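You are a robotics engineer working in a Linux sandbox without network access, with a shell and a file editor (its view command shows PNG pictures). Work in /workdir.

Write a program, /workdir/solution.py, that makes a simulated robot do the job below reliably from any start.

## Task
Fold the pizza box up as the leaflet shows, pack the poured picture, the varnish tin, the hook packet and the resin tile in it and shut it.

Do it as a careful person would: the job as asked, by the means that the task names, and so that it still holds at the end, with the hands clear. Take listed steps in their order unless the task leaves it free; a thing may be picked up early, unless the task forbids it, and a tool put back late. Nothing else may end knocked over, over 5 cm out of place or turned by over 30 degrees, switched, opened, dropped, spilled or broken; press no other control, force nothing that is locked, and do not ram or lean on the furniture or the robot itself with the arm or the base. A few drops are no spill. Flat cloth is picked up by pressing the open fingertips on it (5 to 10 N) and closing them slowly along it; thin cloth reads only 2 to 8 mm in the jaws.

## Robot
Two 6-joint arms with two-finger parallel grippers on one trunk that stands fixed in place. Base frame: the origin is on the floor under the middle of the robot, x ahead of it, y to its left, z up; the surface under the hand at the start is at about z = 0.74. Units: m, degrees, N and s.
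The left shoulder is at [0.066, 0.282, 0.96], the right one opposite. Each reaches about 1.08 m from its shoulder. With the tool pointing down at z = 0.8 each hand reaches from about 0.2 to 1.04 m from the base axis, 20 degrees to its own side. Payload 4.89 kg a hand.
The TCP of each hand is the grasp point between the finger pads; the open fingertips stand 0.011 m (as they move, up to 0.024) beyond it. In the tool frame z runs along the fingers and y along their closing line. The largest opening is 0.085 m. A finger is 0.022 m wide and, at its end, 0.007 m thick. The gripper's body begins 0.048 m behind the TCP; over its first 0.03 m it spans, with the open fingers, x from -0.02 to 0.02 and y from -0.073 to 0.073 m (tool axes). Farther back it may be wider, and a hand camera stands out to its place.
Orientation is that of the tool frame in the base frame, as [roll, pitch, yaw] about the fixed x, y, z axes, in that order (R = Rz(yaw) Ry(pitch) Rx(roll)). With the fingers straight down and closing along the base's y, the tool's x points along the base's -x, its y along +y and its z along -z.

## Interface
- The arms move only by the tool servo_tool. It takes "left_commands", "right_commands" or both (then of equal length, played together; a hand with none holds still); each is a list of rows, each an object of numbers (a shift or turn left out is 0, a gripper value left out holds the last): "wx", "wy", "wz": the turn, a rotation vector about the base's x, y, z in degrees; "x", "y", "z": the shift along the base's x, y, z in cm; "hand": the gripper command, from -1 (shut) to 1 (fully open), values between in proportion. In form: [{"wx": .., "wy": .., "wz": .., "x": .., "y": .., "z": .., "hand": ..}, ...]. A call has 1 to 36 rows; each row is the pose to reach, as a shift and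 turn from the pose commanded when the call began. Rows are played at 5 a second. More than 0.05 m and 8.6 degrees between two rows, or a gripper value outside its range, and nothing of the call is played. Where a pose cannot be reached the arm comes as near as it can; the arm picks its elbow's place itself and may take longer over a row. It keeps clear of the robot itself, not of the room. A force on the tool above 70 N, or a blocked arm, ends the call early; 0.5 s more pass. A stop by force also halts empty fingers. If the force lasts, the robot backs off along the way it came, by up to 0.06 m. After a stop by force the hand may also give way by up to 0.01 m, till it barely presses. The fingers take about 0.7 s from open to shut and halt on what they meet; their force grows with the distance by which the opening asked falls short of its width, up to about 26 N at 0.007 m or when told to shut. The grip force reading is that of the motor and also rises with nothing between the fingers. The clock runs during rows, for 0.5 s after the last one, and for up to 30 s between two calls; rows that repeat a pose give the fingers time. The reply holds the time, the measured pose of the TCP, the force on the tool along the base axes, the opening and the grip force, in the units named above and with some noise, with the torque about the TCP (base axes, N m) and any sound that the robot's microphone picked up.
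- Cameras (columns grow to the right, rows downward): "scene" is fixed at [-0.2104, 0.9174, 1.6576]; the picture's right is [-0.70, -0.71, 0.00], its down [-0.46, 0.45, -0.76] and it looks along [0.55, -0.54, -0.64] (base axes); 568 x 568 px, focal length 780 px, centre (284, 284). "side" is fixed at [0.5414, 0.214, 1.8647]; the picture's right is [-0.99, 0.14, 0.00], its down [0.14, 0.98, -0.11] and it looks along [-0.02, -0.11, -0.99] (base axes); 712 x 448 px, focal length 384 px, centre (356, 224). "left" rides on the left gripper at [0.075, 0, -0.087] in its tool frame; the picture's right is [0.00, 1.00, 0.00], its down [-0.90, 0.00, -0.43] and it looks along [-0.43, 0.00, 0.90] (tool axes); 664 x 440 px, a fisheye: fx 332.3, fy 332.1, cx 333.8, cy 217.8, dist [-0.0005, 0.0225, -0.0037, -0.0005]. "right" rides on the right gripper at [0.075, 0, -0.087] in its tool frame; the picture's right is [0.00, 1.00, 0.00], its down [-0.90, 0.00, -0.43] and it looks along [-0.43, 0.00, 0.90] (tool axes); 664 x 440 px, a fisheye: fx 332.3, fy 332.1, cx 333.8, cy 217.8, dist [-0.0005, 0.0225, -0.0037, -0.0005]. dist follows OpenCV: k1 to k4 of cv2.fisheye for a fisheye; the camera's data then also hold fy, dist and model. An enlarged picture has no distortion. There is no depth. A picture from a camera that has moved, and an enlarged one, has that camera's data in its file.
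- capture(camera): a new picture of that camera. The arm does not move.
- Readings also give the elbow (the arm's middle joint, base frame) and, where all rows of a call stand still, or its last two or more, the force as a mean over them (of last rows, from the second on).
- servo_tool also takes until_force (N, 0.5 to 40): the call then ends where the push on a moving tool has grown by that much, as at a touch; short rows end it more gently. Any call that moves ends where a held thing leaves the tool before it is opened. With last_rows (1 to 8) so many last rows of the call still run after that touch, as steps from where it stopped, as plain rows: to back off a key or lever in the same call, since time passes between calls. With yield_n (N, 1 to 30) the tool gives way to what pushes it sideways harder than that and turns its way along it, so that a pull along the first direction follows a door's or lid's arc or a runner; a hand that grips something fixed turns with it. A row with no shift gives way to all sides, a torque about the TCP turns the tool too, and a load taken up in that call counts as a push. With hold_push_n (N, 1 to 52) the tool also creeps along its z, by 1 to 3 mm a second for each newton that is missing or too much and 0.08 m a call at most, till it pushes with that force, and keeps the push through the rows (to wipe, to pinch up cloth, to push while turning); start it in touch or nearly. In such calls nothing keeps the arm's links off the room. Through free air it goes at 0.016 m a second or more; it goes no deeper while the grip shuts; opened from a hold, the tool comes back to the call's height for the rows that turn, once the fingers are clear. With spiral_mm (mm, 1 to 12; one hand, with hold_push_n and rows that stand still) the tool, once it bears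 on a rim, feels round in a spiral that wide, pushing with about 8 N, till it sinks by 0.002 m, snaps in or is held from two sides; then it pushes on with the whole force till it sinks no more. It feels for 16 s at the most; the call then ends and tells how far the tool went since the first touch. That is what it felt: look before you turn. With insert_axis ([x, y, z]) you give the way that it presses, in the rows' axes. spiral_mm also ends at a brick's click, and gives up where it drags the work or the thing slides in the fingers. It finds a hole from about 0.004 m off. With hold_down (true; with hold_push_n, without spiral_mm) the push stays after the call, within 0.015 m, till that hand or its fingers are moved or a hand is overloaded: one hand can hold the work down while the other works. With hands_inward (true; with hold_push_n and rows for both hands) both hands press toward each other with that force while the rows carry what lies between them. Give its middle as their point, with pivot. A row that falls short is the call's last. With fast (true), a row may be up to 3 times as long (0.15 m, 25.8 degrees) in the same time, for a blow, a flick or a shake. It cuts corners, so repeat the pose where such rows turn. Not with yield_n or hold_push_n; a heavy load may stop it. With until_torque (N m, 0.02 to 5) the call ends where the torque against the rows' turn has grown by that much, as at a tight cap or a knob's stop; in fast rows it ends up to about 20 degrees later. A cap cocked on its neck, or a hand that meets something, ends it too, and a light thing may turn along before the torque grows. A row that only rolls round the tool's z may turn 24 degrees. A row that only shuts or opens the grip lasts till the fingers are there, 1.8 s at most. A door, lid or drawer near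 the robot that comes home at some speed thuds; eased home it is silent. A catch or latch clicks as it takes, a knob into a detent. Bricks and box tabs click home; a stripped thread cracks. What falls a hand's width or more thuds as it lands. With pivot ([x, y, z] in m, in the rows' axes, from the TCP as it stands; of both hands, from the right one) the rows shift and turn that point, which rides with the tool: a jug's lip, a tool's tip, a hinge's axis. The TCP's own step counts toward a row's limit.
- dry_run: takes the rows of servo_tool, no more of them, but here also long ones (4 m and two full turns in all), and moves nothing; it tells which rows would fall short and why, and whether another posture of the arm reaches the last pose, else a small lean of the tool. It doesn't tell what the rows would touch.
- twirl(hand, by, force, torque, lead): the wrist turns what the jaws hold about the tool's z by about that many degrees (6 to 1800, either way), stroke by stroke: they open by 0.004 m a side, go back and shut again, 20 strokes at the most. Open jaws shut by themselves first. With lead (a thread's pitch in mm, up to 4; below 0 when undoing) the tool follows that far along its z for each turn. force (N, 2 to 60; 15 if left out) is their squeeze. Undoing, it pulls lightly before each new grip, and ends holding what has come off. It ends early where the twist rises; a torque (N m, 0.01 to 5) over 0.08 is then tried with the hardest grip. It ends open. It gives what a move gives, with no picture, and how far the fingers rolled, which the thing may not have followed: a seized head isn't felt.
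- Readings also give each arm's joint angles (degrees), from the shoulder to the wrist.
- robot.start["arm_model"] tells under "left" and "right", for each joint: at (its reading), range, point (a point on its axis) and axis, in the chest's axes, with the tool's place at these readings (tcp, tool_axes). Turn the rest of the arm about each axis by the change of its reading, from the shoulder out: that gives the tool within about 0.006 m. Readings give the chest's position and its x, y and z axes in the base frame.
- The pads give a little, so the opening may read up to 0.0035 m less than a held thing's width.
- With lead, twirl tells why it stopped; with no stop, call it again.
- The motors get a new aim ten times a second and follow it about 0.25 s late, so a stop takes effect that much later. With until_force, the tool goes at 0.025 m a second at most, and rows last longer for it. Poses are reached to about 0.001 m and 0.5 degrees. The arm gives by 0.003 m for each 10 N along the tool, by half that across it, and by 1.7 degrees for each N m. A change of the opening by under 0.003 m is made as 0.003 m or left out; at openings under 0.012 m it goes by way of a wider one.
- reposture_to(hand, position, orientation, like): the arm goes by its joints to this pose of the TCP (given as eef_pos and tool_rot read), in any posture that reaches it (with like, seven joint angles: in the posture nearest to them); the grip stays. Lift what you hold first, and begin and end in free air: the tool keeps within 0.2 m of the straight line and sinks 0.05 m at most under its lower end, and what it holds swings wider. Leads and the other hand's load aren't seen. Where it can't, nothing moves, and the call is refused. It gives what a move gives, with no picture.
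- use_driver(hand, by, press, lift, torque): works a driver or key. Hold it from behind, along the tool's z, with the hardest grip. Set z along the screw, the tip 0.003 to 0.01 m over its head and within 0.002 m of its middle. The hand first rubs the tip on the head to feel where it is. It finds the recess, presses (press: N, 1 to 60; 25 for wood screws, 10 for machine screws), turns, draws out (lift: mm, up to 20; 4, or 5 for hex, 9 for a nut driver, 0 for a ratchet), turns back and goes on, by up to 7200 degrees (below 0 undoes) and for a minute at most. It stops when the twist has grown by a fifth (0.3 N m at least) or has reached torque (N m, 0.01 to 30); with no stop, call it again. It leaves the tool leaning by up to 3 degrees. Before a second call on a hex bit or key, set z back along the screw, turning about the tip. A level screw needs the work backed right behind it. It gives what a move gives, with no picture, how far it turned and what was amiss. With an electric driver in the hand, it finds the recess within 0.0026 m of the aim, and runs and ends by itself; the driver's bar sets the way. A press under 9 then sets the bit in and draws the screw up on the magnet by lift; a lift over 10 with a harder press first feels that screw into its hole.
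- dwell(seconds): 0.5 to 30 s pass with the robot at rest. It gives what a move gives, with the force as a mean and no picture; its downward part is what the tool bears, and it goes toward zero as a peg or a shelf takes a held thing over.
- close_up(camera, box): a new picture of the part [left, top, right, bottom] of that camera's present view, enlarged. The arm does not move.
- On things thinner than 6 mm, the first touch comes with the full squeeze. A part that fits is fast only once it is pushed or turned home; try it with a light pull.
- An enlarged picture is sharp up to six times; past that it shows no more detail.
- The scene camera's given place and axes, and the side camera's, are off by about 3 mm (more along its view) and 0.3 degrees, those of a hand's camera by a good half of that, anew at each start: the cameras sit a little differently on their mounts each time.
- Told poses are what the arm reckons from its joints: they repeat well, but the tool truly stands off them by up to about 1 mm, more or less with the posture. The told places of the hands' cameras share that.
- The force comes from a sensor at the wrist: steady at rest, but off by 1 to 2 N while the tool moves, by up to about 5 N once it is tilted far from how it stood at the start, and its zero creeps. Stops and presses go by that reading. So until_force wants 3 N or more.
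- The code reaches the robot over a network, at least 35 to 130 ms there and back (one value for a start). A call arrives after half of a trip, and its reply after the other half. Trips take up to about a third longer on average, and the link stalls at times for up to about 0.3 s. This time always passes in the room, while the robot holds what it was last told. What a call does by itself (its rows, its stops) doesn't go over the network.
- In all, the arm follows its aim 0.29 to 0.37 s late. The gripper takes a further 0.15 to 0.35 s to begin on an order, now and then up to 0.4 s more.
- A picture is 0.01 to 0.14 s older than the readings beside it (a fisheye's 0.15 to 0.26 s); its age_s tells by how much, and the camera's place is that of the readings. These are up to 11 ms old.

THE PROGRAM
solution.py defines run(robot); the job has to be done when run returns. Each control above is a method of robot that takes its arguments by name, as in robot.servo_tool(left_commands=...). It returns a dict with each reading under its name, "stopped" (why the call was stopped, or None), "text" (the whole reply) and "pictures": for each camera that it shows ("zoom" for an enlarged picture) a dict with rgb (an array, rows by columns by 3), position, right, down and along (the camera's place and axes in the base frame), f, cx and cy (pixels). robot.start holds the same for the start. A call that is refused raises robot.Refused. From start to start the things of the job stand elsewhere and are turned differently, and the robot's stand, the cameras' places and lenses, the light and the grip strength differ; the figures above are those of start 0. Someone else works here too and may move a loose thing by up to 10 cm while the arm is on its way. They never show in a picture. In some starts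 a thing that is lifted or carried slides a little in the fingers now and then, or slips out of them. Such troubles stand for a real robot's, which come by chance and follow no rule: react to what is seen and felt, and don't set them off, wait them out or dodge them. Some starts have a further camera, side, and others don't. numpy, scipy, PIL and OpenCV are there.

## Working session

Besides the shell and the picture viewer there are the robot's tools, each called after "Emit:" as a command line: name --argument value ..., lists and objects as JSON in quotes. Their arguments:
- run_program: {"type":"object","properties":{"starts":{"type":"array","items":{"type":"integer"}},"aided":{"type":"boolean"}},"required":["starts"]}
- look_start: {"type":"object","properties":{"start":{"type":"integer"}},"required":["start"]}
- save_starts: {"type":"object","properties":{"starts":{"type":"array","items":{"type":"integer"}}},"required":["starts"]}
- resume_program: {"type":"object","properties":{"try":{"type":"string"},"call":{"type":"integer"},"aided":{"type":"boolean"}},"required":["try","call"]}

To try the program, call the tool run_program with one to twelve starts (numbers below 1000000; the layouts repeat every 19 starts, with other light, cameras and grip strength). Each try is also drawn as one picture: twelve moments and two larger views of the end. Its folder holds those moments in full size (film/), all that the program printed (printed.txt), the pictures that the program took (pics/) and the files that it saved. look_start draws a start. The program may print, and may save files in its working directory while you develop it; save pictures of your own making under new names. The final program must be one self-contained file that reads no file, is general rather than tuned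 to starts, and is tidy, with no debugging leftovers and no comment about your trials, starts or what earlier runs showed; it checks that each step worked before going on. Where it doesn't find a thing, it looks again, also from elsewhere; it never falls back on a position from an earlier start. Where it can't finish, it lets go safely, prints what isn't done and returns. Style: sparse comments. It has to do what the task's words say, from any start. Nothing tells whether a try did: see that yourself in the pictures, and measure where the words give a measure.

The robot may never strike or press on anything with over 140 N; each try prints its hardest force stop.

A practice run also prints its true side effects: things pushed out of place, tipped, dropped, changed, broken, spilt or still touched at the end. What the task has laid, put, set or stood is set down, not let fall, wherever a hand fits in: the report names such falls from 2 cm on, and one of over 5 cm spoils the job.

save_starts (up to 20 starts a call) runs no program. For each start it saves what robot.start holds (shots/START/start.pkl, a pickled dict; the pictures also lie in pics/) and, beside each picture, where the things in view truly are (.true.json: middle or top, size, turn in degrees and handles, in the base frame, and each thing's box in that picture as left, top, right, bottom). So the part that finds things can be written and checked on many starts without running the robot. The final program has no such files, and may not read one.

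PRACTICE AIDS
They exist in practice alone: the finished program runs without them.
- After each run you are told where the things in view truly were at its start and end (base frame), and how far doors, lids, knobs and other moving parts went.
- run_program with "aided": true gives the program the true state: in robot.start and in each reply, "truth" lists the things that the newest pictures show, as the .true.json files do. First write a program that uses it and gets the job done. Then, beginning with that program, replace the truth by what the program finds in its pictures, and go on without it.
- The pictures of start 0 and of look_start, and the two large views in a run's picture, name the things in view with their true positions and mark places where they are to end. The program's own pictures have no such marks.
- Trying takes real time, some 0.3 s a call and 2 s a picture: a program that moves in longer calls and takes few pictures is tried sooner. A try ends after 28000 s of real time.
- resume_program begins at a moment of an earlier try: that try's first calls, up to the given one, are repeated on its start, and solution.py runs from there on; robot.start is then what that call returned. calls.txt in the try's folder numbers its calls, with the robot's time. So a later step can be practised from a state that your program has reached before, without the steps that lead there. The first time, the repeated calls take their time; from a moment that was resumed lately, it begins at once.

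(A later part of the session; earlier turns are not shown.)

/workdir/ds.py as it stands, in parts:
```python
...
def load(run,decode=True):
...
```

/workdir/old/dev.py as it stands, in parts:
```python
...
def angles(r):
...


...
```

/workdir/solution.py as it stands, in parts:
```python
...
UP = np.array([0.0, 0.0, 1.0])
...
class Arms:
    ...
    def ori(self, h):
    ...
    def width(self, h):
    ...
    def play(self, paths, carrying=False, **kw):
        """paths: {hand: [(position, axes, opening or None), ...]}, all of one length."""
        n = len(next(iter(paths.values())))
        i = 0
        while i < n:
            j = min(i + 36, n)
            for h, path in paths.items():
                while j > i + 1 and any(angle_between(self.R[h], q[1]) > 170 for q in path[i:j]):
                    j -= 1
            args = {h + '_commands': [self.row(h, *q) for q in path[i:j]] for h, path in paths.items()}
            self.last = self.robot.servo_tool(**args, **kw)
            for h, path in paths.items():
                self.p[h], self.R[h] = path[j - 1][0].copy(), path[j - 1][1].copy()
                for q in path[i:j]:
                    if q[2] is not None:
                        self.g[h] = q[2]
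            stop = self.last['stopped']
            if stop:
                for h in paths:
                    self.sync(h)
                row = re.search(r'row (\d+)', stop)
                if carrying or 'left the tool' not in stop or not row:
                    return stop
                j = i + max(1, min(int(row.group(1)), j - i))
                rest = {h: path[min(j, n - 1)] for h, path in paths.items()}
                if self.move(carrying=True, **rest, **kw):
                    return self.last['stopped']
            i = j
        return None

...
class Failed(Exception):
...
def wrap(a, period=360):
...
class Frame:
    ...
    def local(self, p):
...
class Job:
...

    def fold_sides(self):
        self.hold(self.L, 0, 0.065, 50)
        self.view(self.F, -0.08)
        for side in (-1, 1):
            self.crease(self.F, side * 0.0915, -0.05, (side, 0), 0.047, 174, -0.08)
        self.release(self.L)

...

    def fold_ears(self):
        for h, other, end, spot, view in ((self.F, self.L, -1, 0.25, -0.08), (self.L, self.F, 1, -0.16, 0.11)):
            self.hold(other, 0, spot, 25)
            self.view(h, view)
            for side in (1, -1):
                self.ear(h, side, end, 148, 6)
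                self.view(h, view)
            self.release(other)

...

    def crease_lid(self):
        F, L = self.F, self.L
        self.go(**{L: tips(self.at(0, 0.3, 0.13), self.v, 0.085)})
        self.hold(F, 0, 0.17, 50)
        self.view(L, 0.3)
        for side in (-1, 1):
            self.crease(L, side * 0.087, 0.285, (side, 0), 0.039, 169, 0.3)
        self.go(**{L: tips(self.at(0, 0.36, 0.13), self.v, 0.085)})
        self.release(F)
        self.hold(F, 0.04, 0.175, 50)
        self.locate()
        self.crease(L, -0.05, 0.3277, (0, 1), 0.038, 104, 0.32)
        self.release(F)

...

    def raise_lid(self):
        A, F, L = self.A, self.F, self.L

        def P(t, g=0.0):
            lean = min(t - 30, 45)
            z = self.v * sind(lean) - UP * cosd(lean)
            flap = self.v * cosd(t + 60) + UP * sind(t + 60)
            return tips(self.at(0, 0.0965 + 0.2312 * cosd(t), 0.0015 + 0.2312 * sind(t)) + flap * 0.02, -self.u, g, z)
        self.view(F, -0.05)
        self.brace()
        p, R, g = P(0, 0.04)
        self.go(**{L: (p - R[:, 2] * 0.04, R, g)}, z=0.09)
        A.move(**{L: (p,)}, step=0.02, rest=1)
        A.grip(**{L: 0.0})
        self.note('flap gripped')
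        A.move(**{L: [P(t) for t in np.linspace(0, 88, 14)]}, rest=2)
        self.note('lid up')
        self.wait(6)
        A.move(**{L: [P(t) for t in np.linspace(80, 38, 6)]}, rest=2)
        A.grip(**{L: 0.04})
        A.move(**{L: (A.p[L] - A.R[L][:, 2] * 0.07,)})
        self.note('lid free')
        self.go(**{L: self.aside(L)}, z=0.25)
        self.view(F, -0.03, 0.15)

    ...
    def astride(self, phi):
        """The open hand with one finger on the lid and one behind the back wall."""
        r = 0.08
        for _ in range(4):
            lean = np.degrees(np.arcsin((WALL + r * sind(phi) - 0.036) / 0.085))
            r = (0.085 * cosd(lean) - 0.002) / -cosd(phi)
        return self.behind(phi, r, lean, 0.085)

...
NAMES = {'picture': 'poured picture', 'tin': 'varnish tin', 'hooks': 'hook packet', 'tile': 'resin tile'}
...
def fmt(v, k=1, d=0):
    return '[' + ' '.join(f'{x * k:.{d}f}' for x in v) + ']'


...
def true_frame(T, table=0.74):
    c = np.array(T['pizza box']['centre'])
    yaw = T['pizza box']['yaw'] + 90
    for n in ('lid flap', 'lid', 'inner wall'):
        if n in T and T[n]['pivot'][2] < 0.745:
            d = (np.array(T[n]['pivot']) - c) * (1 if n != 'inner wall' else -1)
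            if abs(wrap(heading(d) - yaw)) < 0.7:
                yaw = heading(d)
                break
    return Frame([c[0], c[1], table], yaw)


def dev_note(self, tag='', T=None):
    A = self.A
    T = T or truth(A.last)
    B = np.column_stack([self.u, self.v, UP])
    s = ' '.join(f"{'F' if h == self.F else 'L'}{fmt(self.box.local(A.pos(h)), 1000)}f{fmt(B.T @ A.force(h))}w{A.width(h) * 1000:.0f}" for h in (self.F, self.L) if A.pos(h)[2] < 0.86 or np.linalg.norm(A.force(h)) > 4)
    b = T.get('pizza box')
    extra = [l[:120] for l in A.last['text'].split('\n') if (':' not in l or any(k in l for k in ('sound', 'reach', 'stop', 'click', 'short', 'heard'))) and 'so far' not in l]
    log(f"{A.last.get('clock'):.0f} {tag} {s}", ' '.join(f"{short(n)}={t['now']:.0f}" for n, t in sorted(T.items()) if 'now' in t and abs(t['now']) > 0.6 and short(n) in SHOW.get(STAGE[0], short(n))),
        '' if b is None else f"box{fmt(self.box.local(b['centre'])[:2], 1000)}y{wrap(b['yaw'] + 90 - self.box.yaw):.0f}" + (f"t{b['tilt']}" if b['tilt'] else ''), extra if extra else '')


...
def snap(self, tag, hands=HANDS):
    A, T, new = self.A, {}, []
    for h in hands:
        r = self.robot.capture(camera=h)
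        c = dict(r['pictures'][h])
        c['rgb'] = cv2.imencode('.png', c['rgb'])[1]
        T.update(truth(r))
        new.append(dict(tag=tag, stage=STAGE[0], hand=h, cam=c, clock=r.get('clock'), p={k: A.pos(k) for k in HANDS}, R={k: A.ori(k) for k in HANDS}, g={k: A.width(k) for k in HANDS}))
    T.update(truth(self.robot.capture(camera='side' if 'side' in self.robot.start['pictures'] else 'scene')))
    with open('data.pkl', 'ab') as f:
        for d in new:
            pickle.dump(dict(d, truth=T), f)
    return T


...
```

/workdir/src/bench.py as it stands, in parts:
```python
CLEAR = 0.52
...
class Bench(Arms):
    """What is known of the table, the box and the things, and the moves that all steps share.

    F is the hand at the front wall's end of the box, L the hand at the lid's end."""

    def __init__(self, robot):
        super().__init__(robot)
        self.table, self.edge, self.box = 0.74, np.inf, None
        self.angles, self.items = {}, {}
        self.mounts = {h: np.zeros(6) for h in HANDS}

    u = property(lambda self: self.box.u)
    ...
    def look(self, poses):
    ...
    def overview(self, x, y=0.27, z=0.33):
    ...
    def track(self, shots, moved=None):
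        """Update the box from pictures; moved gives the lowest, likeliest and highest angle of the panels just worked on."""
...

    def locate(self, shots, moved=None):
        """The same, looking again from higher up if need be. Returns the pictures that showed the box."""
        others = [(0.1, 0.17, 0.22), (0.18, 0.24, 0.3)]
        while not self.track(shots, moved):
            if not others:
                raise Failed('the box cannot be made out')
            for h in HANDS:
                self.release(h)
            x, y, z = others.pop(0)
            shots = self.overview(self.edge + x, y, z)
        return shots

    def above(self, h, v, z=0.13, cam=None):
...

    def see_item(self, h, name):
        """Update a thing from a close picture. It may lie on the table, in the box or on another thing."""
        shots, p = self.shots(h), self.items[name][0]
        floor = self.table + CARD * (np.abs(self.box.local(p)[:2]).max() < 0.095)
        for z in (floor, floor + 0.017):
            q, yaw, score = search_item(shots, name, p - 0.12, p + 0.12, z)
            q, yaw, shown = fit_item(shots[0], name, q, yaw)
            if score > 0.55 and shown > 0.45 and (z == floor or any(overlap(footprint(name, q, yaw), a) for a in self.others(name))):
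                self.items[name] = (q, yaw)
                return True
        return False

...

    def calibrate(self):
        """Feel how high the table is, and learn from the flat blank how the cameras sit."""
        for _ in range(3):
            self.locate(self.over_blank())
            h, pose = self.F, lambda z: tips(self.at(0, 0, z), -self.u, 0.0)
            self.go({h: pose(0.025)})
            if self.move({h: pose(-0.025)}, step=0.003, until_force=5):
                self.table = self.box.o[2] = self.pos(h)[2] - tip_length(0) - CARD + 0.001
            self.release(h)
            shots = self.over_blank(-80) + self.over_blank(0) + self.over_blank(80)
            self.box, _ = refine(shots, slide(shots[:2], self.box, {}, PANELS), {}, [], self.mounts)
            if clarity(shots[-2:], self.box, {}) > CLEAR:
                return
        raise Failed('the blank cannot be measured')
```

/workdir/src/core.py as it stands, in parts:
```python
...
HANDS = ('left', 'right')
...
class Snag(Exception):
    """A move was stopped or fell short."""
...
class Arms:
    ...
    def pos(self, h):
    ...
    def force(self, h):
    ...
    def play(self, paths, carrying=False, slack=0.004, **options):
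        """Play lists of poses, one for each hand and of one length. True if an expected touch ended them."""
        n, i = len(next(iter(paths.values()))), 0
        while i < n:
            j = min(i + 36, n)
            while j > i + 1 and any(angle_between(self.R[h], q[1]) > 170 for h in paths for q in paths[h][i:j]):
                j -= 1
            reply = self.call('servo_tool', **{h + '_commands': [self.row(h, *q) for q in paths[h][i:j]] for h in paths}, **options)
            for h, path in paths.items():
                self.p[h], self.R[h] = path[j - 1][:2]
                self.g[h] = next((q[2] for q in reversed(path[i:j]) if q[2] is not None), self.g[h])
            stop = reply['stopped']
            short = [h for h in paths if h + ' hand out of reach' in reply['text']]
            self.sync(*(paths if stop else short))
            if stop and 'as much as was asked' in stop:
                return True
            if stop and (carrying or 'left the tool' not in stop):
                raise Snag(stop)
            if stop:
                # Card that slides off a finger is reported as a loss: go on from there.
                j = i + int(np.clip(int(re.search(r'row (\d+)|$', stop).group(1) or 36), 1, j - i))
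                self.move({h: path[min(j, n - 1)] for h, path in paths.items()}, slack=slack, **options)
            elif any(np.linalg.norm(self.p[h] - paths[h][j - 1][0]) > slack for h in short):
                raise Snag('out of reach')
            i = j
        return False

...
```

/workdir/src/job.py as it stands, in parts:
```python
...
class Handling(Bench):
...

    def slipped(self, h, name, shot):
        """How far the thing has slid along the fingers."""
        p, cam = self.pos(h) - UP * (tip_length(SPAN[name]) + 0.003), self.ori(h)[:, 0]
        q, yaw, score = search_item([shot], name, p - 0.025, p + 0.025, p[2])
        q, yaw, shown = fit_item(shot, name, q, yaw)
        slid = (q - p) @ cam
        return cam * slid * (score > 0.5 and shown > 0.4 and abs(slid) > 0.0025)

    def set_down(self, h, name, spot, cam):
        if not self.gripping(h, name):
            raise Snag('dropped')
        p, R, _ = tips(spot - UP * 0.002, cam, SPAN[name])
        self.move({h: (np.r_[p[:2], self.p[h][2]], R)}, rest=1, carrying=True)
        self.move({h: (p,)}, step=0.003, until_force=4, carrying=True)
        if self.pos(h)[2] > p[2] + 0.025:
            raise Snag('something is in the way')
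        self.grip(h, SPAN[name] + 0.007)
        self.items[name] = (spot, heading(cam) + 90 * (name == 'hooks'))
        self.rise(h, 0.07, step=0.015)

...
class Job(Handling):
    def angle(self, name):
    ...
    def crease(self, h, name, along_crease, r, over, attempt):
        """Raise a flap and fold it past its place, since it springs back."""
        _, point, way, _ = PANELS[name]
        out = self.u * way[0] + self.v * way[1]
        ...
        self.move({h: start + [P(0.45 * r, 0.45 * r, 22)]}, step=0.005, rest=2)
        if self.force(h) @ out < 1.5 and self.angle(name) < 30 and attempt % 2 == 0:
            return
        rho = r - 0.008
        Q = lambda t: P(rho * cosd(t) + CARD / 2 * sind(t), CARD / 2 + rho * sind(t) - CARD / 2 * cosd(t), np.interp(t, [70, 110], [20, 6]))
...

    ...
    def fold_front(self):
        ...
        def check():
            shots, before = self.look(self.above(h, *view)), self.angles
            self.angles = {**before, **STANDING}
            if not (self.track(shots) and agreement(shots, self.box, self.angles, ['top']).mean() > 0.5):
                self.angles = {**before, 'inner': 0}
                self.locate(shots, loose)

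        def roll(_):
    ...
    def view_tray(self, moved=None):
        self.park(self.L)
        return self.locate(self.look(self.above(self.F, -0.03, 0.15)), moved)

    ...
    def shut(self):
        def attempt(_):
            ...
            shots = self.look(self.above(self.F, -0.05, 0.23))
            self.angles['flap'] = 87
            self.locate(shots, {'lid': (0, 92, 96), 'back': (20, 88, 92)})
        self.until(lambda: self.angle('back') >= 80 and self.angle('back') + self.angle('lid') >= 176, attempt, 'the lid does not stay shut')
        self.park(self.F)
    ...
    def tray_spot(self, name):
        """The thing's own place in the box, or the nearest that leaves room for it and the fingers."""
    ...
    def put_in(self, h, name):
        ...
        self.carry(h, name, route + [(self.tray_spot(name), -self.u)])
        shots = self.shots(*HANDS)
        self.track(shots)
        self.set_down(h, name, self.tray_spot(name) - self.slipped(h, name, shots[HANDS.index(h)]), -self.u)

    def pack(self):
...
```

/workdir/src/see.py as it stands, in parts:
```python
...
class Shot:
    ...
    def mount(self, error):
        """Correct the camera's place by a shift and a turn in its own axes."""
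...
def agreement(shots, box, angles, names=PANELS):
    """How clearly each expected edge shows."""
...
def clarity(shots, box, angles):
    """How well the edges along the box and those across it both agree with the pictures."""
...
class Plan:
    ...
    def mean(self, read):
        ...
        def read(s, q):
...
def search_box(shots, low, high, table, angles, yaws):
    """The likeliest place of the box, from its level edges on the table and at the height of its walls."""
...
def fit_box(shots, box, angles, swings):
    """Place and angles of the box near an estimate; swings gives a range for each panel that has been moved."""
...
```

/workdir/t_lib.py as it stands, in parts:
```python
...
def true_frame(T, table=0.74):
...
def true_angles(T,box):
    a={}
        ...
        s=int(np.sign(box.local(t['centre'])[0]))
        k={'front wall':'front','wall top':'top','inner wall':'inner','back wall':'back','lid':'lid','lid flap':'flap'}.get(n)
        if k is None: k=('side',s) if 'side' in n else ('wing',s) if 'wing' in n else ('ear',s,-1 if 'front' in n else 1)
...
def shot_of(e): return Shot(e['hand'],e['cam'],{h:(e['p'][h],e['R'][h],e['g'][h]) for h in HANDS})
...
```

```bash
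cd /workdir && python3 - <<'E'
s=open('src/job.py').read()
a=s.index("    def slipped("); b=s.index("    def set_down(")
s=s[:a]+s[b:]
s=s.replace("if self.pos(h)[2] > p[2] + 0.025:","if self.pos(h)[2] > p[2] + 0.018:")
s=s.replace('''        shots = self.shots(*HANDS)
        self.track(shots)
        self.set_down(h, name, self.tray_spot(name) - self.slipped(h, name, shots[HANDS.index(h)]), -self.u)
''','''        self.track(self.shots(*HANDS))
        self.set_down(h, name, self.tray_spot(name), -self.u)
''')
s=s.replace('''        if self.force(h) @ out < 1.5 and self.angle(name) < 30 and attempt % 2 == 0:
            return
''','')
s=s.replace('''            shots, before = self.look(self.above(h, *view)), self.angles
            self.angles = {**before, **STANDING}
            if not (self.track(shots) and agreement(shots, self.box, self.angles, ['top']).mean() > 0.5):
                self.angles = {**before, 'inner': 0}
                self.locate(shots, loose)
''','''            shots = self.look(self.above(h, *view))
            if not self.confirm(shots, STANDING, {}, 'top'):
                self.locate(shots, loose)
''')
s=s.replace('''            self.angles['flap'] = 87
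            self.locate(shots, {'lid': (0, 92, 96), 'back': (20, 88, 92)})
''','''            if not self.confirm(shots, {'back': 88, 'lid': 92, 'flap': 87}, {'lid': (70, 96)}, 'lid'):
                self.locate(shots, {'lid': (0, 55, 80), 'back': (20, 88, 92)})
''')
open('src/job.py','w').write(s)
s=open('src/bench.py').read()
s=s.replace('''    def locate(self, shots, moved=None):''','''    def confirm(self, shots, angles, swings, name):
        """Take these angles over if the pictures bear them out, above all at the named panel."""
        fit = fit_box(shots, self.box, {**self.angles, **angles}, swings)
        shown = agreement(shots, *fit, [name])
        if clarity(shots, *fit) < CLEAR or shown.sum() < 0.5 * max(len(shown), 30):
            return False
        self.box, self.angles = fit
        return True

    def locate(self, shots, moved=None):''').replace('"""The same, looking again from higher up if need be. Returns the pictures that showed the box."""','"""Track the box, looking again from higher up if need be."""').replace('''            shots = self.overview(self.edge + x, y, z)
        return shots
''','''            shots = self.overview(self.edge + x, y, z)
''')
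open('src/bench.py','w').write(s)
E
sed -i 's/return self.locate(self.look(self.above(self.F, -0.03, 0.15)), moved)/self.locate(self.look(self.above(self.F, -0.03, 0.15)), moved)/' src/job.py
cat > mk.sh <<'E'
#!/bin/bash
cd /workdir; cat src/core.py src/see.py src/bench.py src/job.py "$@" > solution.py; python3 -m py_compile solution.py
E
cat > t_conf.py <<'E'
from t_lib import *
import pickle
M=pickle.load(open('mounts.pkl','rb'))
STANDING = dict.fromkeys(['front', 'top', 'inner', ('side', -1), ('side', 1), ('ear', -1, -1), ('ear', 1, -1)], 90)
EDGES = [.38,.38,.58,.43,.43,.38,.48,.48,.53,.43,.58,.43,.48,.53,.43,.38,.48,.48,.43]
for st in (8,21,25,28,30,34):
    run=f'runs/035_start{st}'; D=load(run); A={}; out=[]
    S=[shot_of(e) for e in D[:4]]; T={}
    for e in D[:4]: T.update(e['truth'])
    edge=EDGES[st%19]; t=time.time()
    f=search_box(S,(edge,-.35),(edge+.4,.35),.74,{},range(0,360,3)); c,_=fit_box(S,f,{},{})
    out.append('survey %.1f %.2f t%.0f'%(np.linalg.norm(c.o-true_frame(T).o)*1000,clarity(S,c,{}),time.time()-t))
    ev=[(D[i],D[i+1]) for i in range(len(D)-1) if D[i]['tag']=='box' and D[i]['hand']=='left']
    for j,(a,b) in enumerate(ev):
        T=a['truth']
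        if 'pizza box' not in T or T['pizza box']['tilt']: continue
        b0=true_frame(T); A.update(true_angles(T,b0)); A={k:v for k,v in A.items() if abs(v)>0.6}
        if a['stage'] not in ('fold_front','shut','pack'): continue
        shots=[shot_of(e) for e in (a,b)]
        for s in shots: s.mount(M[run][s.name])
        if a['stage']=='fold_front':
            fit=fit_box(shots,b0,{**A,**STANDING},{}); g=agreement(shots,*fit,['top'])
            out.append('fw%.0f/%.0f: %.2f %.2f'%(A.get('front',0),A.get('top',0),clarity(shots,*fit),g.sum()/max(len(g),30)))
        if a['stage']=='shut':
            fit=fit_box(shots,b0,{**A,**STANDING,'back':88,'lid':92,'flap':87},{'lid':(70,96)}); g=agreement(shots,*fit,['lid'])
            out.append('lid%.0f: %.2f %.2f %.0f+%.0f'%(A.get('lid',0),clarity(shots,*fit),g.sum()/max(len(g),30),fit[1]['back'],fit[1]['lid']))
    print(st,' | '.join(out))
E
python3 t_conf.py
```

```text
8 survey 5.1 0.57 t5 | fw0/0: 0.65 0.39 | fw44/1: 0.70 0.56 | fw90/78: 0.85 0.95 | fw89/90: 0.87 0.97 | lid3: 0.61 0.52 89+90 | lid92: 0.69 0.99 83+98
21 survey 2.4 0.65 t6 | fw0/0: 0.68 0.48 | fw44/1: 0.68 0.58 | fw90/82: 0.86 0.98 | fw89/93: 0.88 0.98 | lid0: 0.67 0.57 89+90 | lid93: 0.70 0.99 83+97
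25 survey 1.6 0.86 t5 | fw0/0: 0.72 0.53 | fw42/2: 0.74 0.61 | fw90/76: 0.92 0.98 | fw89/92: 0.91 0.98 | lid2: 0.65 0.52 89+89 | lid92: 0.82 0.99 87+94
28 survey 2.3 0.88 t5 | fw0/0: 0.68 0.45 | fw44/1: 0.69 0.61 | fw90/81: 0.88 0.98 | fw89/94: 0.88 0.98
30 survey 3.1 0.89 t6 | fw0/0: 0.68 0.48 | fw43/1: 0.69 0.55 | fw90/78: 0.89 0.98 | fw89/92: 0.90 0.98 | lid2: 0.61 0.52 89+89 | lid93: 0.81 0.99 87+93
34 survey 2.4 0.84 t6 | fw0/0: 0.60 0.44 | fw43/1: 0.59 0.59 | fw90/81: 0.87 0.98 | fw89/91: 0.86 0.98 | lid2: 0.62 0.48 89+89 | lid93: 0.80 0.99 87+93
```

```bash
cd /workdir && sed -i 's/shown.sum() < 0.5 \* max(len(shown), 30)/shown.sum() < 0.8 * max(len(shown), 30)/' src/bench.py && cat > src/log.py <<'E'


import pickle, sys, traceback
TRUTH = {}


def log(*a):
    with open('log.txt', 'a') as f:
        print(*a, file=f)


def fmt(v, k=1, d=0):
    return '[' + ' '.join(f'{x * k:.{d}f}' for x in v) + ']'


def truth(r):
    return {t['name'].replace('pizza box ', ''): t for t in r.get('truth') or []}


def nm(n):
    return n if isinstance(n, str) else n[0][0] + ''.join('+' if k > 0 else '-' for k in n[1:])


def true_angles(T, box):
    a = {}
    for n, t in T.items():
        if 'now' in t:
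            s = int(np.sign(box.local(t['centre'])[0]))
            k = {'front wall': 'front', 'wall top': 'top', 'inner wall': 'inner', 'back wall': 'back', 'lid': 'lid', 'lid flap': 'flap'}.get(n)
            a[k or (('side', s) if 'side' in n else ('wing', s) if 'wing' in n else ('ear', s, -1 if 'front' in n else 1))] = t['now']
    return a


def callers():
    f, out = sys._getframe(2), []
    while f and f.f_code.co_name != 'run':
        n = f.f_code.co_name
        if n not in ('play', 'move', 'call', '<lambda>', 'until', 'attempt', 'wrapped', '<listcomp>', 'dev_call'):
            out.append(n)
        f = f.f_back
    return '<'.join(out[:2])


def box_err(self, T):
    b = T.get('pizza box')
    return '' if b is None or self.box is None else f" box{fmt(self.box.local(b['centre'])[:2], 1000, 1)}y{wrap(b['yaw'] + 90 - self.box.yaw):.0f}" + (f"t{b['tilt']}" if b['tilt'] else '')


_call, SEEN = Arms.call, {}


def dev_call(self, control, **arguments):
    r = _call(self, control, **arguments)
    self.n = getattr(self, 'n', 0) + 1
    T, s = truth(r), ''
    if self.box is not None:
        B = np.column_stack([self.u, self.v, UP])
        s = ' '.join(f"{'F' if h == self.F else 'L'}{fmt(self.box.local(self.pos(h)), 1000)}f{fmt(B.T @ self.force(h))}w{self.width(h) * 1000:.0f}" for h in (self.F, self.L)
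                     if h + '_commands' in arguments or np.linalg.norm(self.force(h)) > 8)
        now = true_angles(T, self.box)
        s += ''.join(f' {nm(k)}={a:.0f}' for k, a in now.items() if abs(a - SEEN.get(k, 0)) > 1.5)
        SEEN.update({k: a for k, a in now.items() if abs(a - SEEN.get(k, 0)) > 1.5})
    extra = [l[:110] for l in r['text'].split('\n') if (':' not in l or any(k in l for k in ('sound', 'reach', 'stop', 'click', 'short', 'heard'))) and 'so far' not in l and 'as much as was asked' not in l and l.strip()]
    log(f"{r.get('clock'):.0f} {callers()} {s}{box_err(self, T)}", '!!' + str(extra) if extra else '')
    return r


Arms.call = dev_call


class Spy:
    def __init__(self, robot):
        self._robot = robot

    def __getattr__(self, k):
        return getattr(self._robot, k)

    def capture(self, camera):
        r = self._robot.capture(camera=camera)
        TRUTH.update(truth(r))
        return r


_shots = Bench.shots


def dev_shots(self, *hands):
    TRUTH.clear()
    shots = _shots(self, *hands)
    with open('data.pkl', 'ab') as f:
        for s in shots:
            c = dict(s.told, rgb=cv2.imencode('.png', s.rgb)[1])
            pickle.dump(dict(tag=callers(), hand=s.name, cam=c, clock=self.last.get('clock'), p={k: self.pos(k) for k in HANDS}, R={k: self.ori(k) for k in HANDS},
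                             g={k: self.width(k) for k in HANDS}, truth=dict(TRUTH), mount=self.mounts[s.name].copy(), angles=dict(self.angles), items=dict(self.items),
                             box=self.box and (self.box.o.copy(), self.box.yaw)), f)
    return shots


Bench.shots = dev_shots


def spy(cls, name, report):
    inner = getattr(cls, name)

    def wrapped(self, *a, **k):
        before = self.box
        r = inner(self, *a, **k)
        log('   ', name, report(self, r, before, *a, **k))
        return r
    setattr(cls, name, wrapped)


def report_box(self, r, before, shots, *a):
    true = true_angles(TRUTH, self.box)
    names = [n for m in a if isinstance(m, dict) for n in m]
    names = list(dict.fromkeys(names + [n for n in true if abs(true[n] - self.angles.get(n, 0)) > 5]))
    return (f"{'ok' if r else '!!NO'} c{clarity(shots, self.box, self.angles):.2f} moved{fmt(before.local(self.box.o)[:2], 1000)}y{wrap(self.box.yaw - before.yaw):.1f}{box_err(self, TRUTH)} "
            + ' '.join(f"{nm(n)}={self.angles.get(n, 0):.0f}" + (f"/{true[n]:.0f}" if n in true else '') for n in names))


def report_item(self, name):
    p, yaw = self.items[name]
    t = TRUTH.get(NAMES[name])
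    return f"{name} {fmt(self.box.local(p), 1000)} y{wrap(yaw - self.box.yaw):.0f}" + ('' if not t else f" err{fmt((p - t['centre'])[:2], 1000)} tilt{t['tilt']}")


spy(Bench, 'track', report_box)
spy(Bench, 'confirm', report_box)
spy(Bench, 'see_item', lambda self, r, b, h, name: ('ok ' if r else '!!NO ') + report_item(self, name))
spy(Bench, 'find', lambda self, r, b, name, shots=None: report_item(self, name))
spy(Bench, 'calibrate', lambda self, r, b: f'edge {self.edge:.3f} table {self.table:.4f} ' + ' '.join(fmt(m, 1000, 1) for m in self.mounts.values()) + box_err(self, TRUTH))
_snag = Snag.__init__
Snag.__init__ = lambda self, *a: (log('    !!SNAG', callers(), str(a)[:100]), _snag(self, *a))[1]


def staged(name):
    inner = getattr(Job, name)

    def wrapped(self):
        log('==', name)
        if name == globals().get('STOP'):
            raise Failed('dev stop')
        return inner(self)
    setattr(Job, name, wrapped)


for _n in ('survey', 'calibrate', 'lay_out', 'fold_sides', 'fold_ears', 'fold_front', 'crease_lid', 'raise_lid', 'pack', 'shut'):
    staged(_n)
_run = run


def run(robot):
    try:
        _run(Spy(robot))
    except Exception:
        log('!!' + traceback.format_exc())
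        print(traceback.format_exc()[-600:])
E
cat > L <<'E'
#!/bin/bash
# L [start] [from-stage] [to-stage] [run]: log of the newest run
r=${4:-$(ls /workdir/runs | tail -1 | cut -c1-3)}
for d in /workdir/runs/${r}_start${1:-*}; do echo "#### $d"; sed -n "/== ${2:-survey}/,/== ${3:-XXX}/p" $d/log.txt | cut -c1-${W:-200}; done
E
echo "STOP = 'fold_ears'" > /tmp/stop.py; ./mk.sh src/log.py /tmp/stop.py && python3 -m pyflakes solution.py 2>/dev/null | head
```

```text
(no output)
```

Emit:
run_program --starts '[19,42]' --aided true

```text
start 19: the program ran to its end; ended at 138 s after 82 calls; force stops 0; side effects: none; picture: runs/036_start19/film.png
truly, at the start (base frame, m): pizza box middle [0.536, 0.169, 0.741], turned 173.0 degrees; poured picture middle [0.559, 0.478, 0.748], turned -149.0 degrees; pizza box inside top [0.536, 0.168, 0.743], turned 173.0 degrees; varnish tin middle [0.674, 0.45, 0.749], turned -86.0 degrees; hook packet middle [0.693, -0.201, 0.749], turned 59.0 degrees; resin tile middle [0.459, -0.274, 0.748], turned -9.0 degrees; pizza box lid flap middle [0.493, -0.175, 0.741], turned to 0.0 degrees (shut 90.0, open 0.0); pizza box lid middle [0.507, -0.065, 0.741], turned to 0.0 degrees (shut 90.0, open 0.0); pizza box left lid wing middle [0.612, -0.081, 0.741], turned to 0.0 degrees (shut 90.0, open 0.0); pizza box right lid wing middle [0.402, -0.055, 0.741], turned to 0.0 degrees (shut 90.0, open 0.0); pizza box inner wall middle [0.558, 0.343, 0.741], turned to 0.0 degrees (shut 90.0, open 0.0); pizza box wall top middle [0.554, 0.316, 0.741], turned to -0.0 degrees (shut 90.0, open 0.0); pizza box back wall middle [0.521, 0.049, 0.741], turned to -0.0 degrees (shut 90.0, open 0.0); pizza box left back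 ear middle [0.636, 0.036, 0.741], turned to 0.0 degrees (shut 90.0, open 0.0); pizza box front wall middle [0.551, 0.289, 0.741], turned to -0.0 degrees (shut 90.0, open 0.0); pizza box left front ear middle [0.666, 0.277, 0.741], turned to -0.0 degrees (shut 90.0, open 0.0)
truly, at the end (base frame, m): pizza box middle [0.465, 0.146, 0.742], turned -179.0 degrees; poured picture middle [0.559, 0.478, 0.748], turned -149.0 degrees; pizza box inside top [0.465, 0.145, 0.743], turned -179.0 degrees; varnish tin middle [0.674, 0.45, 0.749], turned -86.0 degrees; hook packet middle [0.693, -0.201, 0.749], turned 59.0 degrees; resin tile middle [0.485, -0.32, 0.748], turned 0.0 degrees; pizza box back wall middle [0.466, 0.026, 0.742], turned to 0.0 degrees (shut 90.0, open 0.0); pizza box front wall middle [0.464, 0.267, 0.742], turned to 0.0 degrees (shut 90.0, open 0.0); pizza box wall top middle [0.464, 0.295, 0.742], turned to 0.0 degrees (shut 90.0, open 0.0); pizza box inner wall middle [0.464, 0.321, 0.742], turned to 0.0 degrees (shut 90.0, open 0.0); pizza box right back ear middle [0.351, 0.025, 0.742], turned to 0.0 degrees (shut 90.0, open 0.0); pizza box left back ear middle [0.582, 0.027, 0.742], turned to 0.0 degrees (shut 90.0, open 0.0); pizza box right side middle [0.35, 0.145, 0.741], turned to -0.0 degrees (shut 90.0, open 0.0); pizza box left side middle [0.581, 0.147, 0.742], turned to 0.0 degrees (shut 90.0, open 0.0); pizza box left front ear middle [0.58, 0.27, 0.742], turned to 0.2 degrees (shut 90.0, open 0.0); pizza box right front ear middle [0.349, 0.268, 0.741], turned to -0.0 degrees (shut 90.0, open 0.0)
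truly, parts that move: pizza box lid flap turns from 90 (shut) to 0 (open) degrees: 0 at the start, 0 to 0 on the way, 0 at the end; pizza box lid turns from 90 (shut) to 0 (open) degrees: 0 at the start, 0 to 0 on the way, -0 at the end; pizza box left lid wing turns from 90 (shut) to 0 (open) degrees: 0 at the start, 0 to 0 on the way, 0 at the end; pizza box right lid wing turns from 90 (shut) to 0 (open) degrees: 0 at the start, 0 to 0 on the way, -0 at the end; pizza box inner wall turns from 90 (shut) to 0 (open) degrees: 0 at the start, 0 to 0 on the way, 0 at the end; pizza box wall top turns from 90 (shut) to 0 (open) degrees: -0 at the start, -0 to -0 on the way, 0 at the end; pizza box back wall turns from 90 (shut) to 0 (open) degrees: -0 at the start, -0 to -0 on the way, 0 at the end; pizza box left back ear turns from 90 (shut) to 0 (open) degrees: 0 at the start, 0 to 0 on the way, 0 at the end
Stopped: a fold does not stay. Not done: fold the sides, fold the ears, lock the front wall, fold the wings and the flap, raise the lid, pack the things, shut the box.

start 42: the program ran to its end; ended at 167 s after 76 calls; force stops 0; side effects: none; picture: runs/036_start42/film.png
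truly, at the start (base frame, m): pizza box middle [0.666, -0.006, 0.741], turned 17.0 degrees; poured picture middle [0.814, 0.379, 0.748], turned 52.0 degrees; pizza box inside top [0.665, -0.004, 0.743], turned 17.0 degrees; varnish tin middle [0.633, 0.422, 0.749], turned 141.0 degrees; hook packet middle [0.836, -0.385, 0.749], turned -179.0 degrees; resin tile middle [0.529, -0.441, 0.748], turned -131.0 degrees; pizza box left front ear middle [0.592, -0.157, 0.741], turned to -0.0 degrees (shut 90.0, open 0.0); pizza box left lid wing middle [0.493, 0.191, 0.741], turned to 0.0 degrees (shut 90.0, open 0.0); pizza box lid middle [0.595, 0.219, 0.741], turned to 0.0 degrees (shut 90.0, open 0.0); pizza box lid flap middle [0.561, 0.325, 0.741], turned to 0.0 degrees (shut 90.0, open 0.0); pizza box left side middle [0.555, -0.041, 0.741], turned to 0.0 degrees (shut 90.0, open 0.0); pizza box left back ear middle [0.519, 0.074, 0.741], turned to 0.0 degrees (shut 90.0, open 0.0); pizza box inner wall middle [0.718, -0.173, 0.741], turned to 0.0 degrees (shut 90.0, open 0.0); pizza box wall top middle [0.71, -0.147, 0.741], turned to -0.0 degrees (shut 90.0, open 0.0); pizza box back wall middle [0.629, 0.109, 0.741], turned to -0.0 degrees (shut 90.0, open 0.0); pizza box front wall middle [0.702, -0.121, 0.741], turned to -0.0 degrees (shut 90.0, open 0.0)
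truly, at the end (base frame, m): pizza box middle [0.512, -0.012, 0.742], turned -1.0 degrees; poured picture middle [0.814, 0.379, 0.748], turned 52.0 degrees; pizza box inside top [0.512, -0.011, 0.743], turned -1.0 degrees; varnish tin middle [0.629, 0.46, 0.749], turned 125.0 degrees; hook packet middle [0.836, -0.385, 0.749], turned -179.0 degrees; resin tile middle [0.529, -0.441, 0.748], turned -131.0 degrees; pizza box back wall middle [0.514, 0.108, 0.742], turned to 0.0 degrees (shut 90.0, open 0.0); pizza box left side middle [0.423, -0.011, 0.766], turned to 95.9 degrees (shut 90.0, open 0.0); pizza box right side middle [0.601, -0.014, 0.766], turned to 95.4 degrees (shut 90.0, open 0.0); pizza box front wall middle [0.511, -0.133, 0.742], turned to 0.0 degrees (shut 90.0, open 0.0); pizza box left back ear middle [0.406, 0.101, 0.767], turned to -44.8 degrees (shut 90.0, open 0.0); pizza box right back ear middle [0.622, 0.099, 0.767], turned to -44.6 degrees (shut 90.0, open 0.0); pizza box wall top middle [0.51, -0.161, 0.742], turned to 0.0 degrees (shut 90.0, open 0.0); pizza box right front ear middle [0.62, -0.128, 0.767], turned to -44.6 degrees (shut 90.0, open 0.0); pizza box left front ear middle [0.401, -0.125, 0.768], turned to -44.7 degrees (shut 90.0, open 0.0); pizza box inner wall middle [0.51, -0.187, 0.742], turned to 0.0 degrees (shut 90.0, open 0.0)
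truly, parts that move: pizza box left front ear turns from 90 (shut) to 0 (open) degrees: -0 at the start, -78.9 to -0 on the way, -44.7 at the end; pizza box left lid wing turns from 90 (shut) to 0 (open) degrees: 0 at the start, 0 to 0 on the way, 0 at the end; pizza box lid turns from 90 (shut) to 0 (open) degrees: 0 at the start, -0.1 to 0 on the way, -0 at the end; pizza box lid flap turns from 90 (shut) to 0 (open) degrees: 0 at the start, 0 to 0 on the way, 0 at the end; pizza box left side turns from 90 (shut) to 0 (open) degrees: 0 at the start, 0 to 161.9 on the way, 95.9 at the end; pizza box left back ear turns from 90 (shut) to 0 (open) degrees: 0 at the start, -78.9 to 0 on the way, -44.8 at the end; pizza box inner wall turns from 90 (shut) to 0 (open) degrees: 0 at the start, 0 to 0 on the way, 0 at the end; pizza box wall top turns from 90 (shut) to 0 (open) degrees: -0 at the start, -0 to -0 on the way, 0 at the end
Stopped: dev stop. Not done: fold the ears, lock the front wall, fold the wings and the flap, raise the lid, pack the things, shut the box.
```

```bash
cd /workdir && W=170 ./L 19 | head -120
```

```text
#### /workdir/runs/036_start19
== survey
3 go<look  
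6 go<look  
    find picture [-15 -310 0] y-143 err[2 0] tilt0
    find hooks [201 348 0] y157 err[2 -1] tilt0
    find tile [-23 448 0] y-179 err[2 0] tilt0
    find tin [102 -295 0] y97 err[1 -2] tilt0
== calibrate
21 go<look F[-15 -60 151]f[1 -0 0]w85 L[-15 240 151]f[0 -0 1]w85 box[-2.3 -0.6]y0 
    track ok c0.78 moved[0 -0]y-0.2 box[-2.7 -0.6]y0 
24 go<calibrate F[-0 0 49]f[-0 0 0]w0 box[-2.7 -0.6]y0 
26 calibrate F[-0 -0 27]f[0 0 2]w0 box[-2.7 -0.6]y0 
28 rise<release F[-0 0 120]f[0 0 -0]w0 box[-2.7 -0.6]y0 
32 go<look F[-15 -60 151]f[0 0 -0]w85 L[-15 240 151]f[-0 -1 0]w85 box[-2.7 -0.6]y0 
36 go<look F[-15 -60 151]f[-0 0 0]w85 L[-15 240 151]f[0 -0 1]w85 box[-2.7 -0.6]y0 
40 go<look F[-15 -60 151]f[0 1 0]w85 L[-15 240 151]f[0 -1 1]w85 box[-2.7 -0.6]y0 
    calibrate edge 0.381 table 0.7408 [-0.0 -0.8 1.0 0.8 0.9 -2.8] [-1.1 -1.2 -1.8 0.8 0.6 -3.2] box[0.0 -0.9]y-0
== lay_out
45 go<park F[-62 -226 261]f[0 1 0]w85 box[0.0 -0.9]y-0 
49 go<hover L[-21 448 120]f[-0 -1 1]w85 box[0.0 -0.9]y-0 
    see_item ok tile [-24 448 0] y179 err[-1 0] tilt0
52 go<hover L[-24 448 51]f[-0 -0 2]w85 box[0.0 -0.9]y-0 
    see_item ok tile [-25 448 0] y178 err[-3 0] tilt0
53 pick<transfer L[-26 448 51]f[1 -1 1]w66 box[0.0 -0.9]y-0 
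55 pick<transfer L[-26 448 25]f[1 -2 1]w66 box[0.0 -0.9]y-0 
57 grip<pick L[-26 448 26]f[1 -1 2]w42 box[0.0 -0.9]y-0 
58 pick<transfer L[-26 448 26]f[1 -1 1]w42 box[0.0 -0.9]y-0 
60 carry<put_aside L[4 491 62]f[-1 -1 1]w42 box[0.0 -0.9]y-0 
61 carry<put_aside L[4 491 62]f[-1 -1 1]w42 box[0.0 -0.9]y-0 
62 set_down<put_aside L[4 491 62]f[-1 -1 1]w42 box[0.0 -0.9]y-0 
66 set_down<put_aside L[5 491 26]f[-0 -0 2]w42 box[0.0 -0.9]y-0 
67 grip<set_down L[5 491 26]f[-0 -0 2]w49 box[0.0 -0.9]y-0 
68 rise<set_down L[4 491 70]f[0 -1 -0]w49 box[0.0 -0.9]y-0 
71 go<transfer L[4 491 121]f[1 -1 0]w85 box[0.0 -0.9]y-0 
    see_item ok tile [8 490 0] y95 err[-1 0] tilt0
75 go<look F[-14 -60 151]f[0 0 0]w85 L[-16 240 150]f[-0 -0 1]w85 box[0.0 -0.9]y-0 
    track ok c0.98 moved[0 0]y-0.0 box[-0.0 -1.0]y-0 
78 go<draw F[105 -166 37]f[0 0 0]w0 L[95 340 36]f[0 -0 2]w0 box[-0.0 -1.0]y-0 
80 draw<shift F[105 -166 23]f[0 0 2]w0 L[95 340 23]f[1 -0 3]w0 box[-0.0 -1.0]y-0 
84 draw<shift F[12 -141 23]f[2 -2 4]w0 L[64 363 23]f[1 -1 4]w0 box[-66.9 29.3]y7 
85 draw<shift F[16 -141 34]f[-0 0 0]w0 L[67 362 34]f[0 -1 -0]w0 box[-67.9 29.5]y7 
88 go<look F[-15 -60 151]f[0 -0 0]w85 L[-15 240 150]f[-0 -1 1]w85 box[-1.0 -7.0]y0 
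    track ok c0.90 moved[-1 -5]y0.1 box[0.3 -1.8]y-0 
== fold_sides
93 go<take_hold F[0 -80 141]f[0 1 0]w85 box[0.3 -1.8]y-0 
97 go<hold L[-1 65 31]f[0 -0 1]w40 box[0.3 -1.8]y-0 
98 hold<take_hold L[-0 65 25]f[-1 1 5]w40 box[0.3 -1.8]y-0 
101 hold<take_hold L[1 65 24]f[-6 9 49]w42 box[0.3 -1.8]y-0 
102 hold<take_hold L[-0 65 24]f[-6 3 50]w43 box[0.3 -1.8]y-0 
    track ok c0.94 moved[0 -1]y0.1 box[-0.0 -1.1]y-0 
106 go<crease F[-131 -54 105]f[-1 1 1]w40 L[-0 65 24]f[-6 3 50]w43 box[-0.0 -1.1]y-0 !!["left hand out of reach, approached as far as the arm can: row 8 (row 8: the arm w
107 go<crease F[-131 -53 103]f[-1 1 1]w40 L[-0 65 24]f[-6 3 50]w43 box[-0.0 -1.1]y-0 !!["left hand out of reach, approached as far as the arm can: row 1 (row 1: the arm w
    !!SNAG go<crease ('out of reach',)
108 rise<release F[-131 -53 120]f[-2 1 0]w40 L[-0 65 24]f[-6 2 50]w43 box[-0.0 -1.1]y-0 
111 go<look F[0 -80 141]f[-0 0 0]w85 L[-0 65 24]f[-6 3 50]w43 box[-0.0 -1.1]y-0 
    track ok c0.98 moved[0 -0]y0.1 box[-0.3 -0.9]y-0 s-=-2/-0 e--=1/-0 e-+=-2/0
114 go<crease F[-130 -54 105]f[-1 1 1]w40 L[-1 65 24]f[-6 3 50]w43 box[-0.3 -0.9]y-0 !!["left hand out of reach, approached as far as the arm can: row 8 (row 8: the arm w
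114 go<crease F[-130 -54 105]f[-1 1 1]w40 L[-1 65 24]f[-6 3 50]w43 box[0.7 -0.9]y-0 !!["left hand out of reach, approached as far as the arm can: row 1 (row 1: the arm wo
    !!SNAG go<crease ('out of reach',)
116 rise<release F[-130 -53 120]f[-1 1 0]w40 L[-1 65 24]f[-6 3 50]w43 box[0.7 -0.9]y-0 
118 go<look F[-1 -80 141]f[0 0 -0]w85 L[-1 65 24]f[-5 3 49]w43 box[0.7 -0.9]y-0 
    track ok c0.97 moved[0 0]y0.1 box[0.5 -1.1]y-0 s-=-2/-0 e--=1/-0 e-+=-2/0
122 go<crease F[-131 -54 105]f[-1 1 1]w40 L[-1 65 24]f[-6 3 49]w43 box[0.5 -1.1]y-0 !!["left hand out of reach, approached as far as the arm can: row 8 (row 8: the arm wo
122 go<crease F[-130 -53 105]f[-1 1 1]w40 L[-1 65 24]f[-5 3 49]w43 box[0.5 -1.1]y-0 !!["left hand out of reach, approached as far as the arm can: row 1 (row 1: the arm wo
    !!SNAG go<crease ('out of reach',)
124 rise<release F[-130 -54 120]f[-1 1 0]w40 L[-1 65 24]f[-5 3 49]w43 box[0.5 -1.1]y-0 
126 go<look F[-1 -81 141]f[-0 0 -0]w85 L[-1 65 24]f[-5 2 49]w43 box[0.5 -1.1]y-0 
    track ok c0.98 moved[0 -0]y0.1 box[0.4 -0.8]y-0 s-=-2/-0 e--=1/-0 e-+=-2/0
129 go<crease F[-130 -53 105]f[-1 1 1]w40 L[-1 65 24]f[-5 2 49]w43 box[0.4 -1.8]y-0 !!["left hand out of reach, approached as far as the arm can: row 8 (row 8: the arm wo
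130 go<crease F[-130 -53 105]f[-1 0 1]w40 L[-1 65 24]f[-5 2 49]w43 box[0.4 -1.8]y-0 !!["left hand out of reach, approached as far as the arm can: row 1 (row 1: the arm wo
    !!SNAG go<crease ('out of reach',)
132 rise<release F[-131 -54 120]f[-1 1 0]w40 L[-1 65 24]f[-5 2 50]w43 box[0.4 -1.8]y-0 
134 go<look F[0 -80 141]f[-0 0 0]w85 L[-1 65 23]f[-5 1 49]w43 box[0.4 -1.8]y-0 
    track ok c0.97 moved[0 -0]y0.1 box[0.1 -1.4]y-1 s-=-2/-0 e--=1/-0 e-+=-2/0
136 rise<release L[-4 69 91]f[0 -1 0]w39 box[-0.9 0.6]y0 !!['stopped in row 3 (right hand): the held thing left the tool; the commanded pose is now the measured one']
137 rise<release L[-1 66 121]f[-0 -0 -0]w39 box[-0.9 0.6]y0 
138 rise<release L[-1 66 120]f[-0 -0 -0]w39 box[-0.9 0.6]y0 
```

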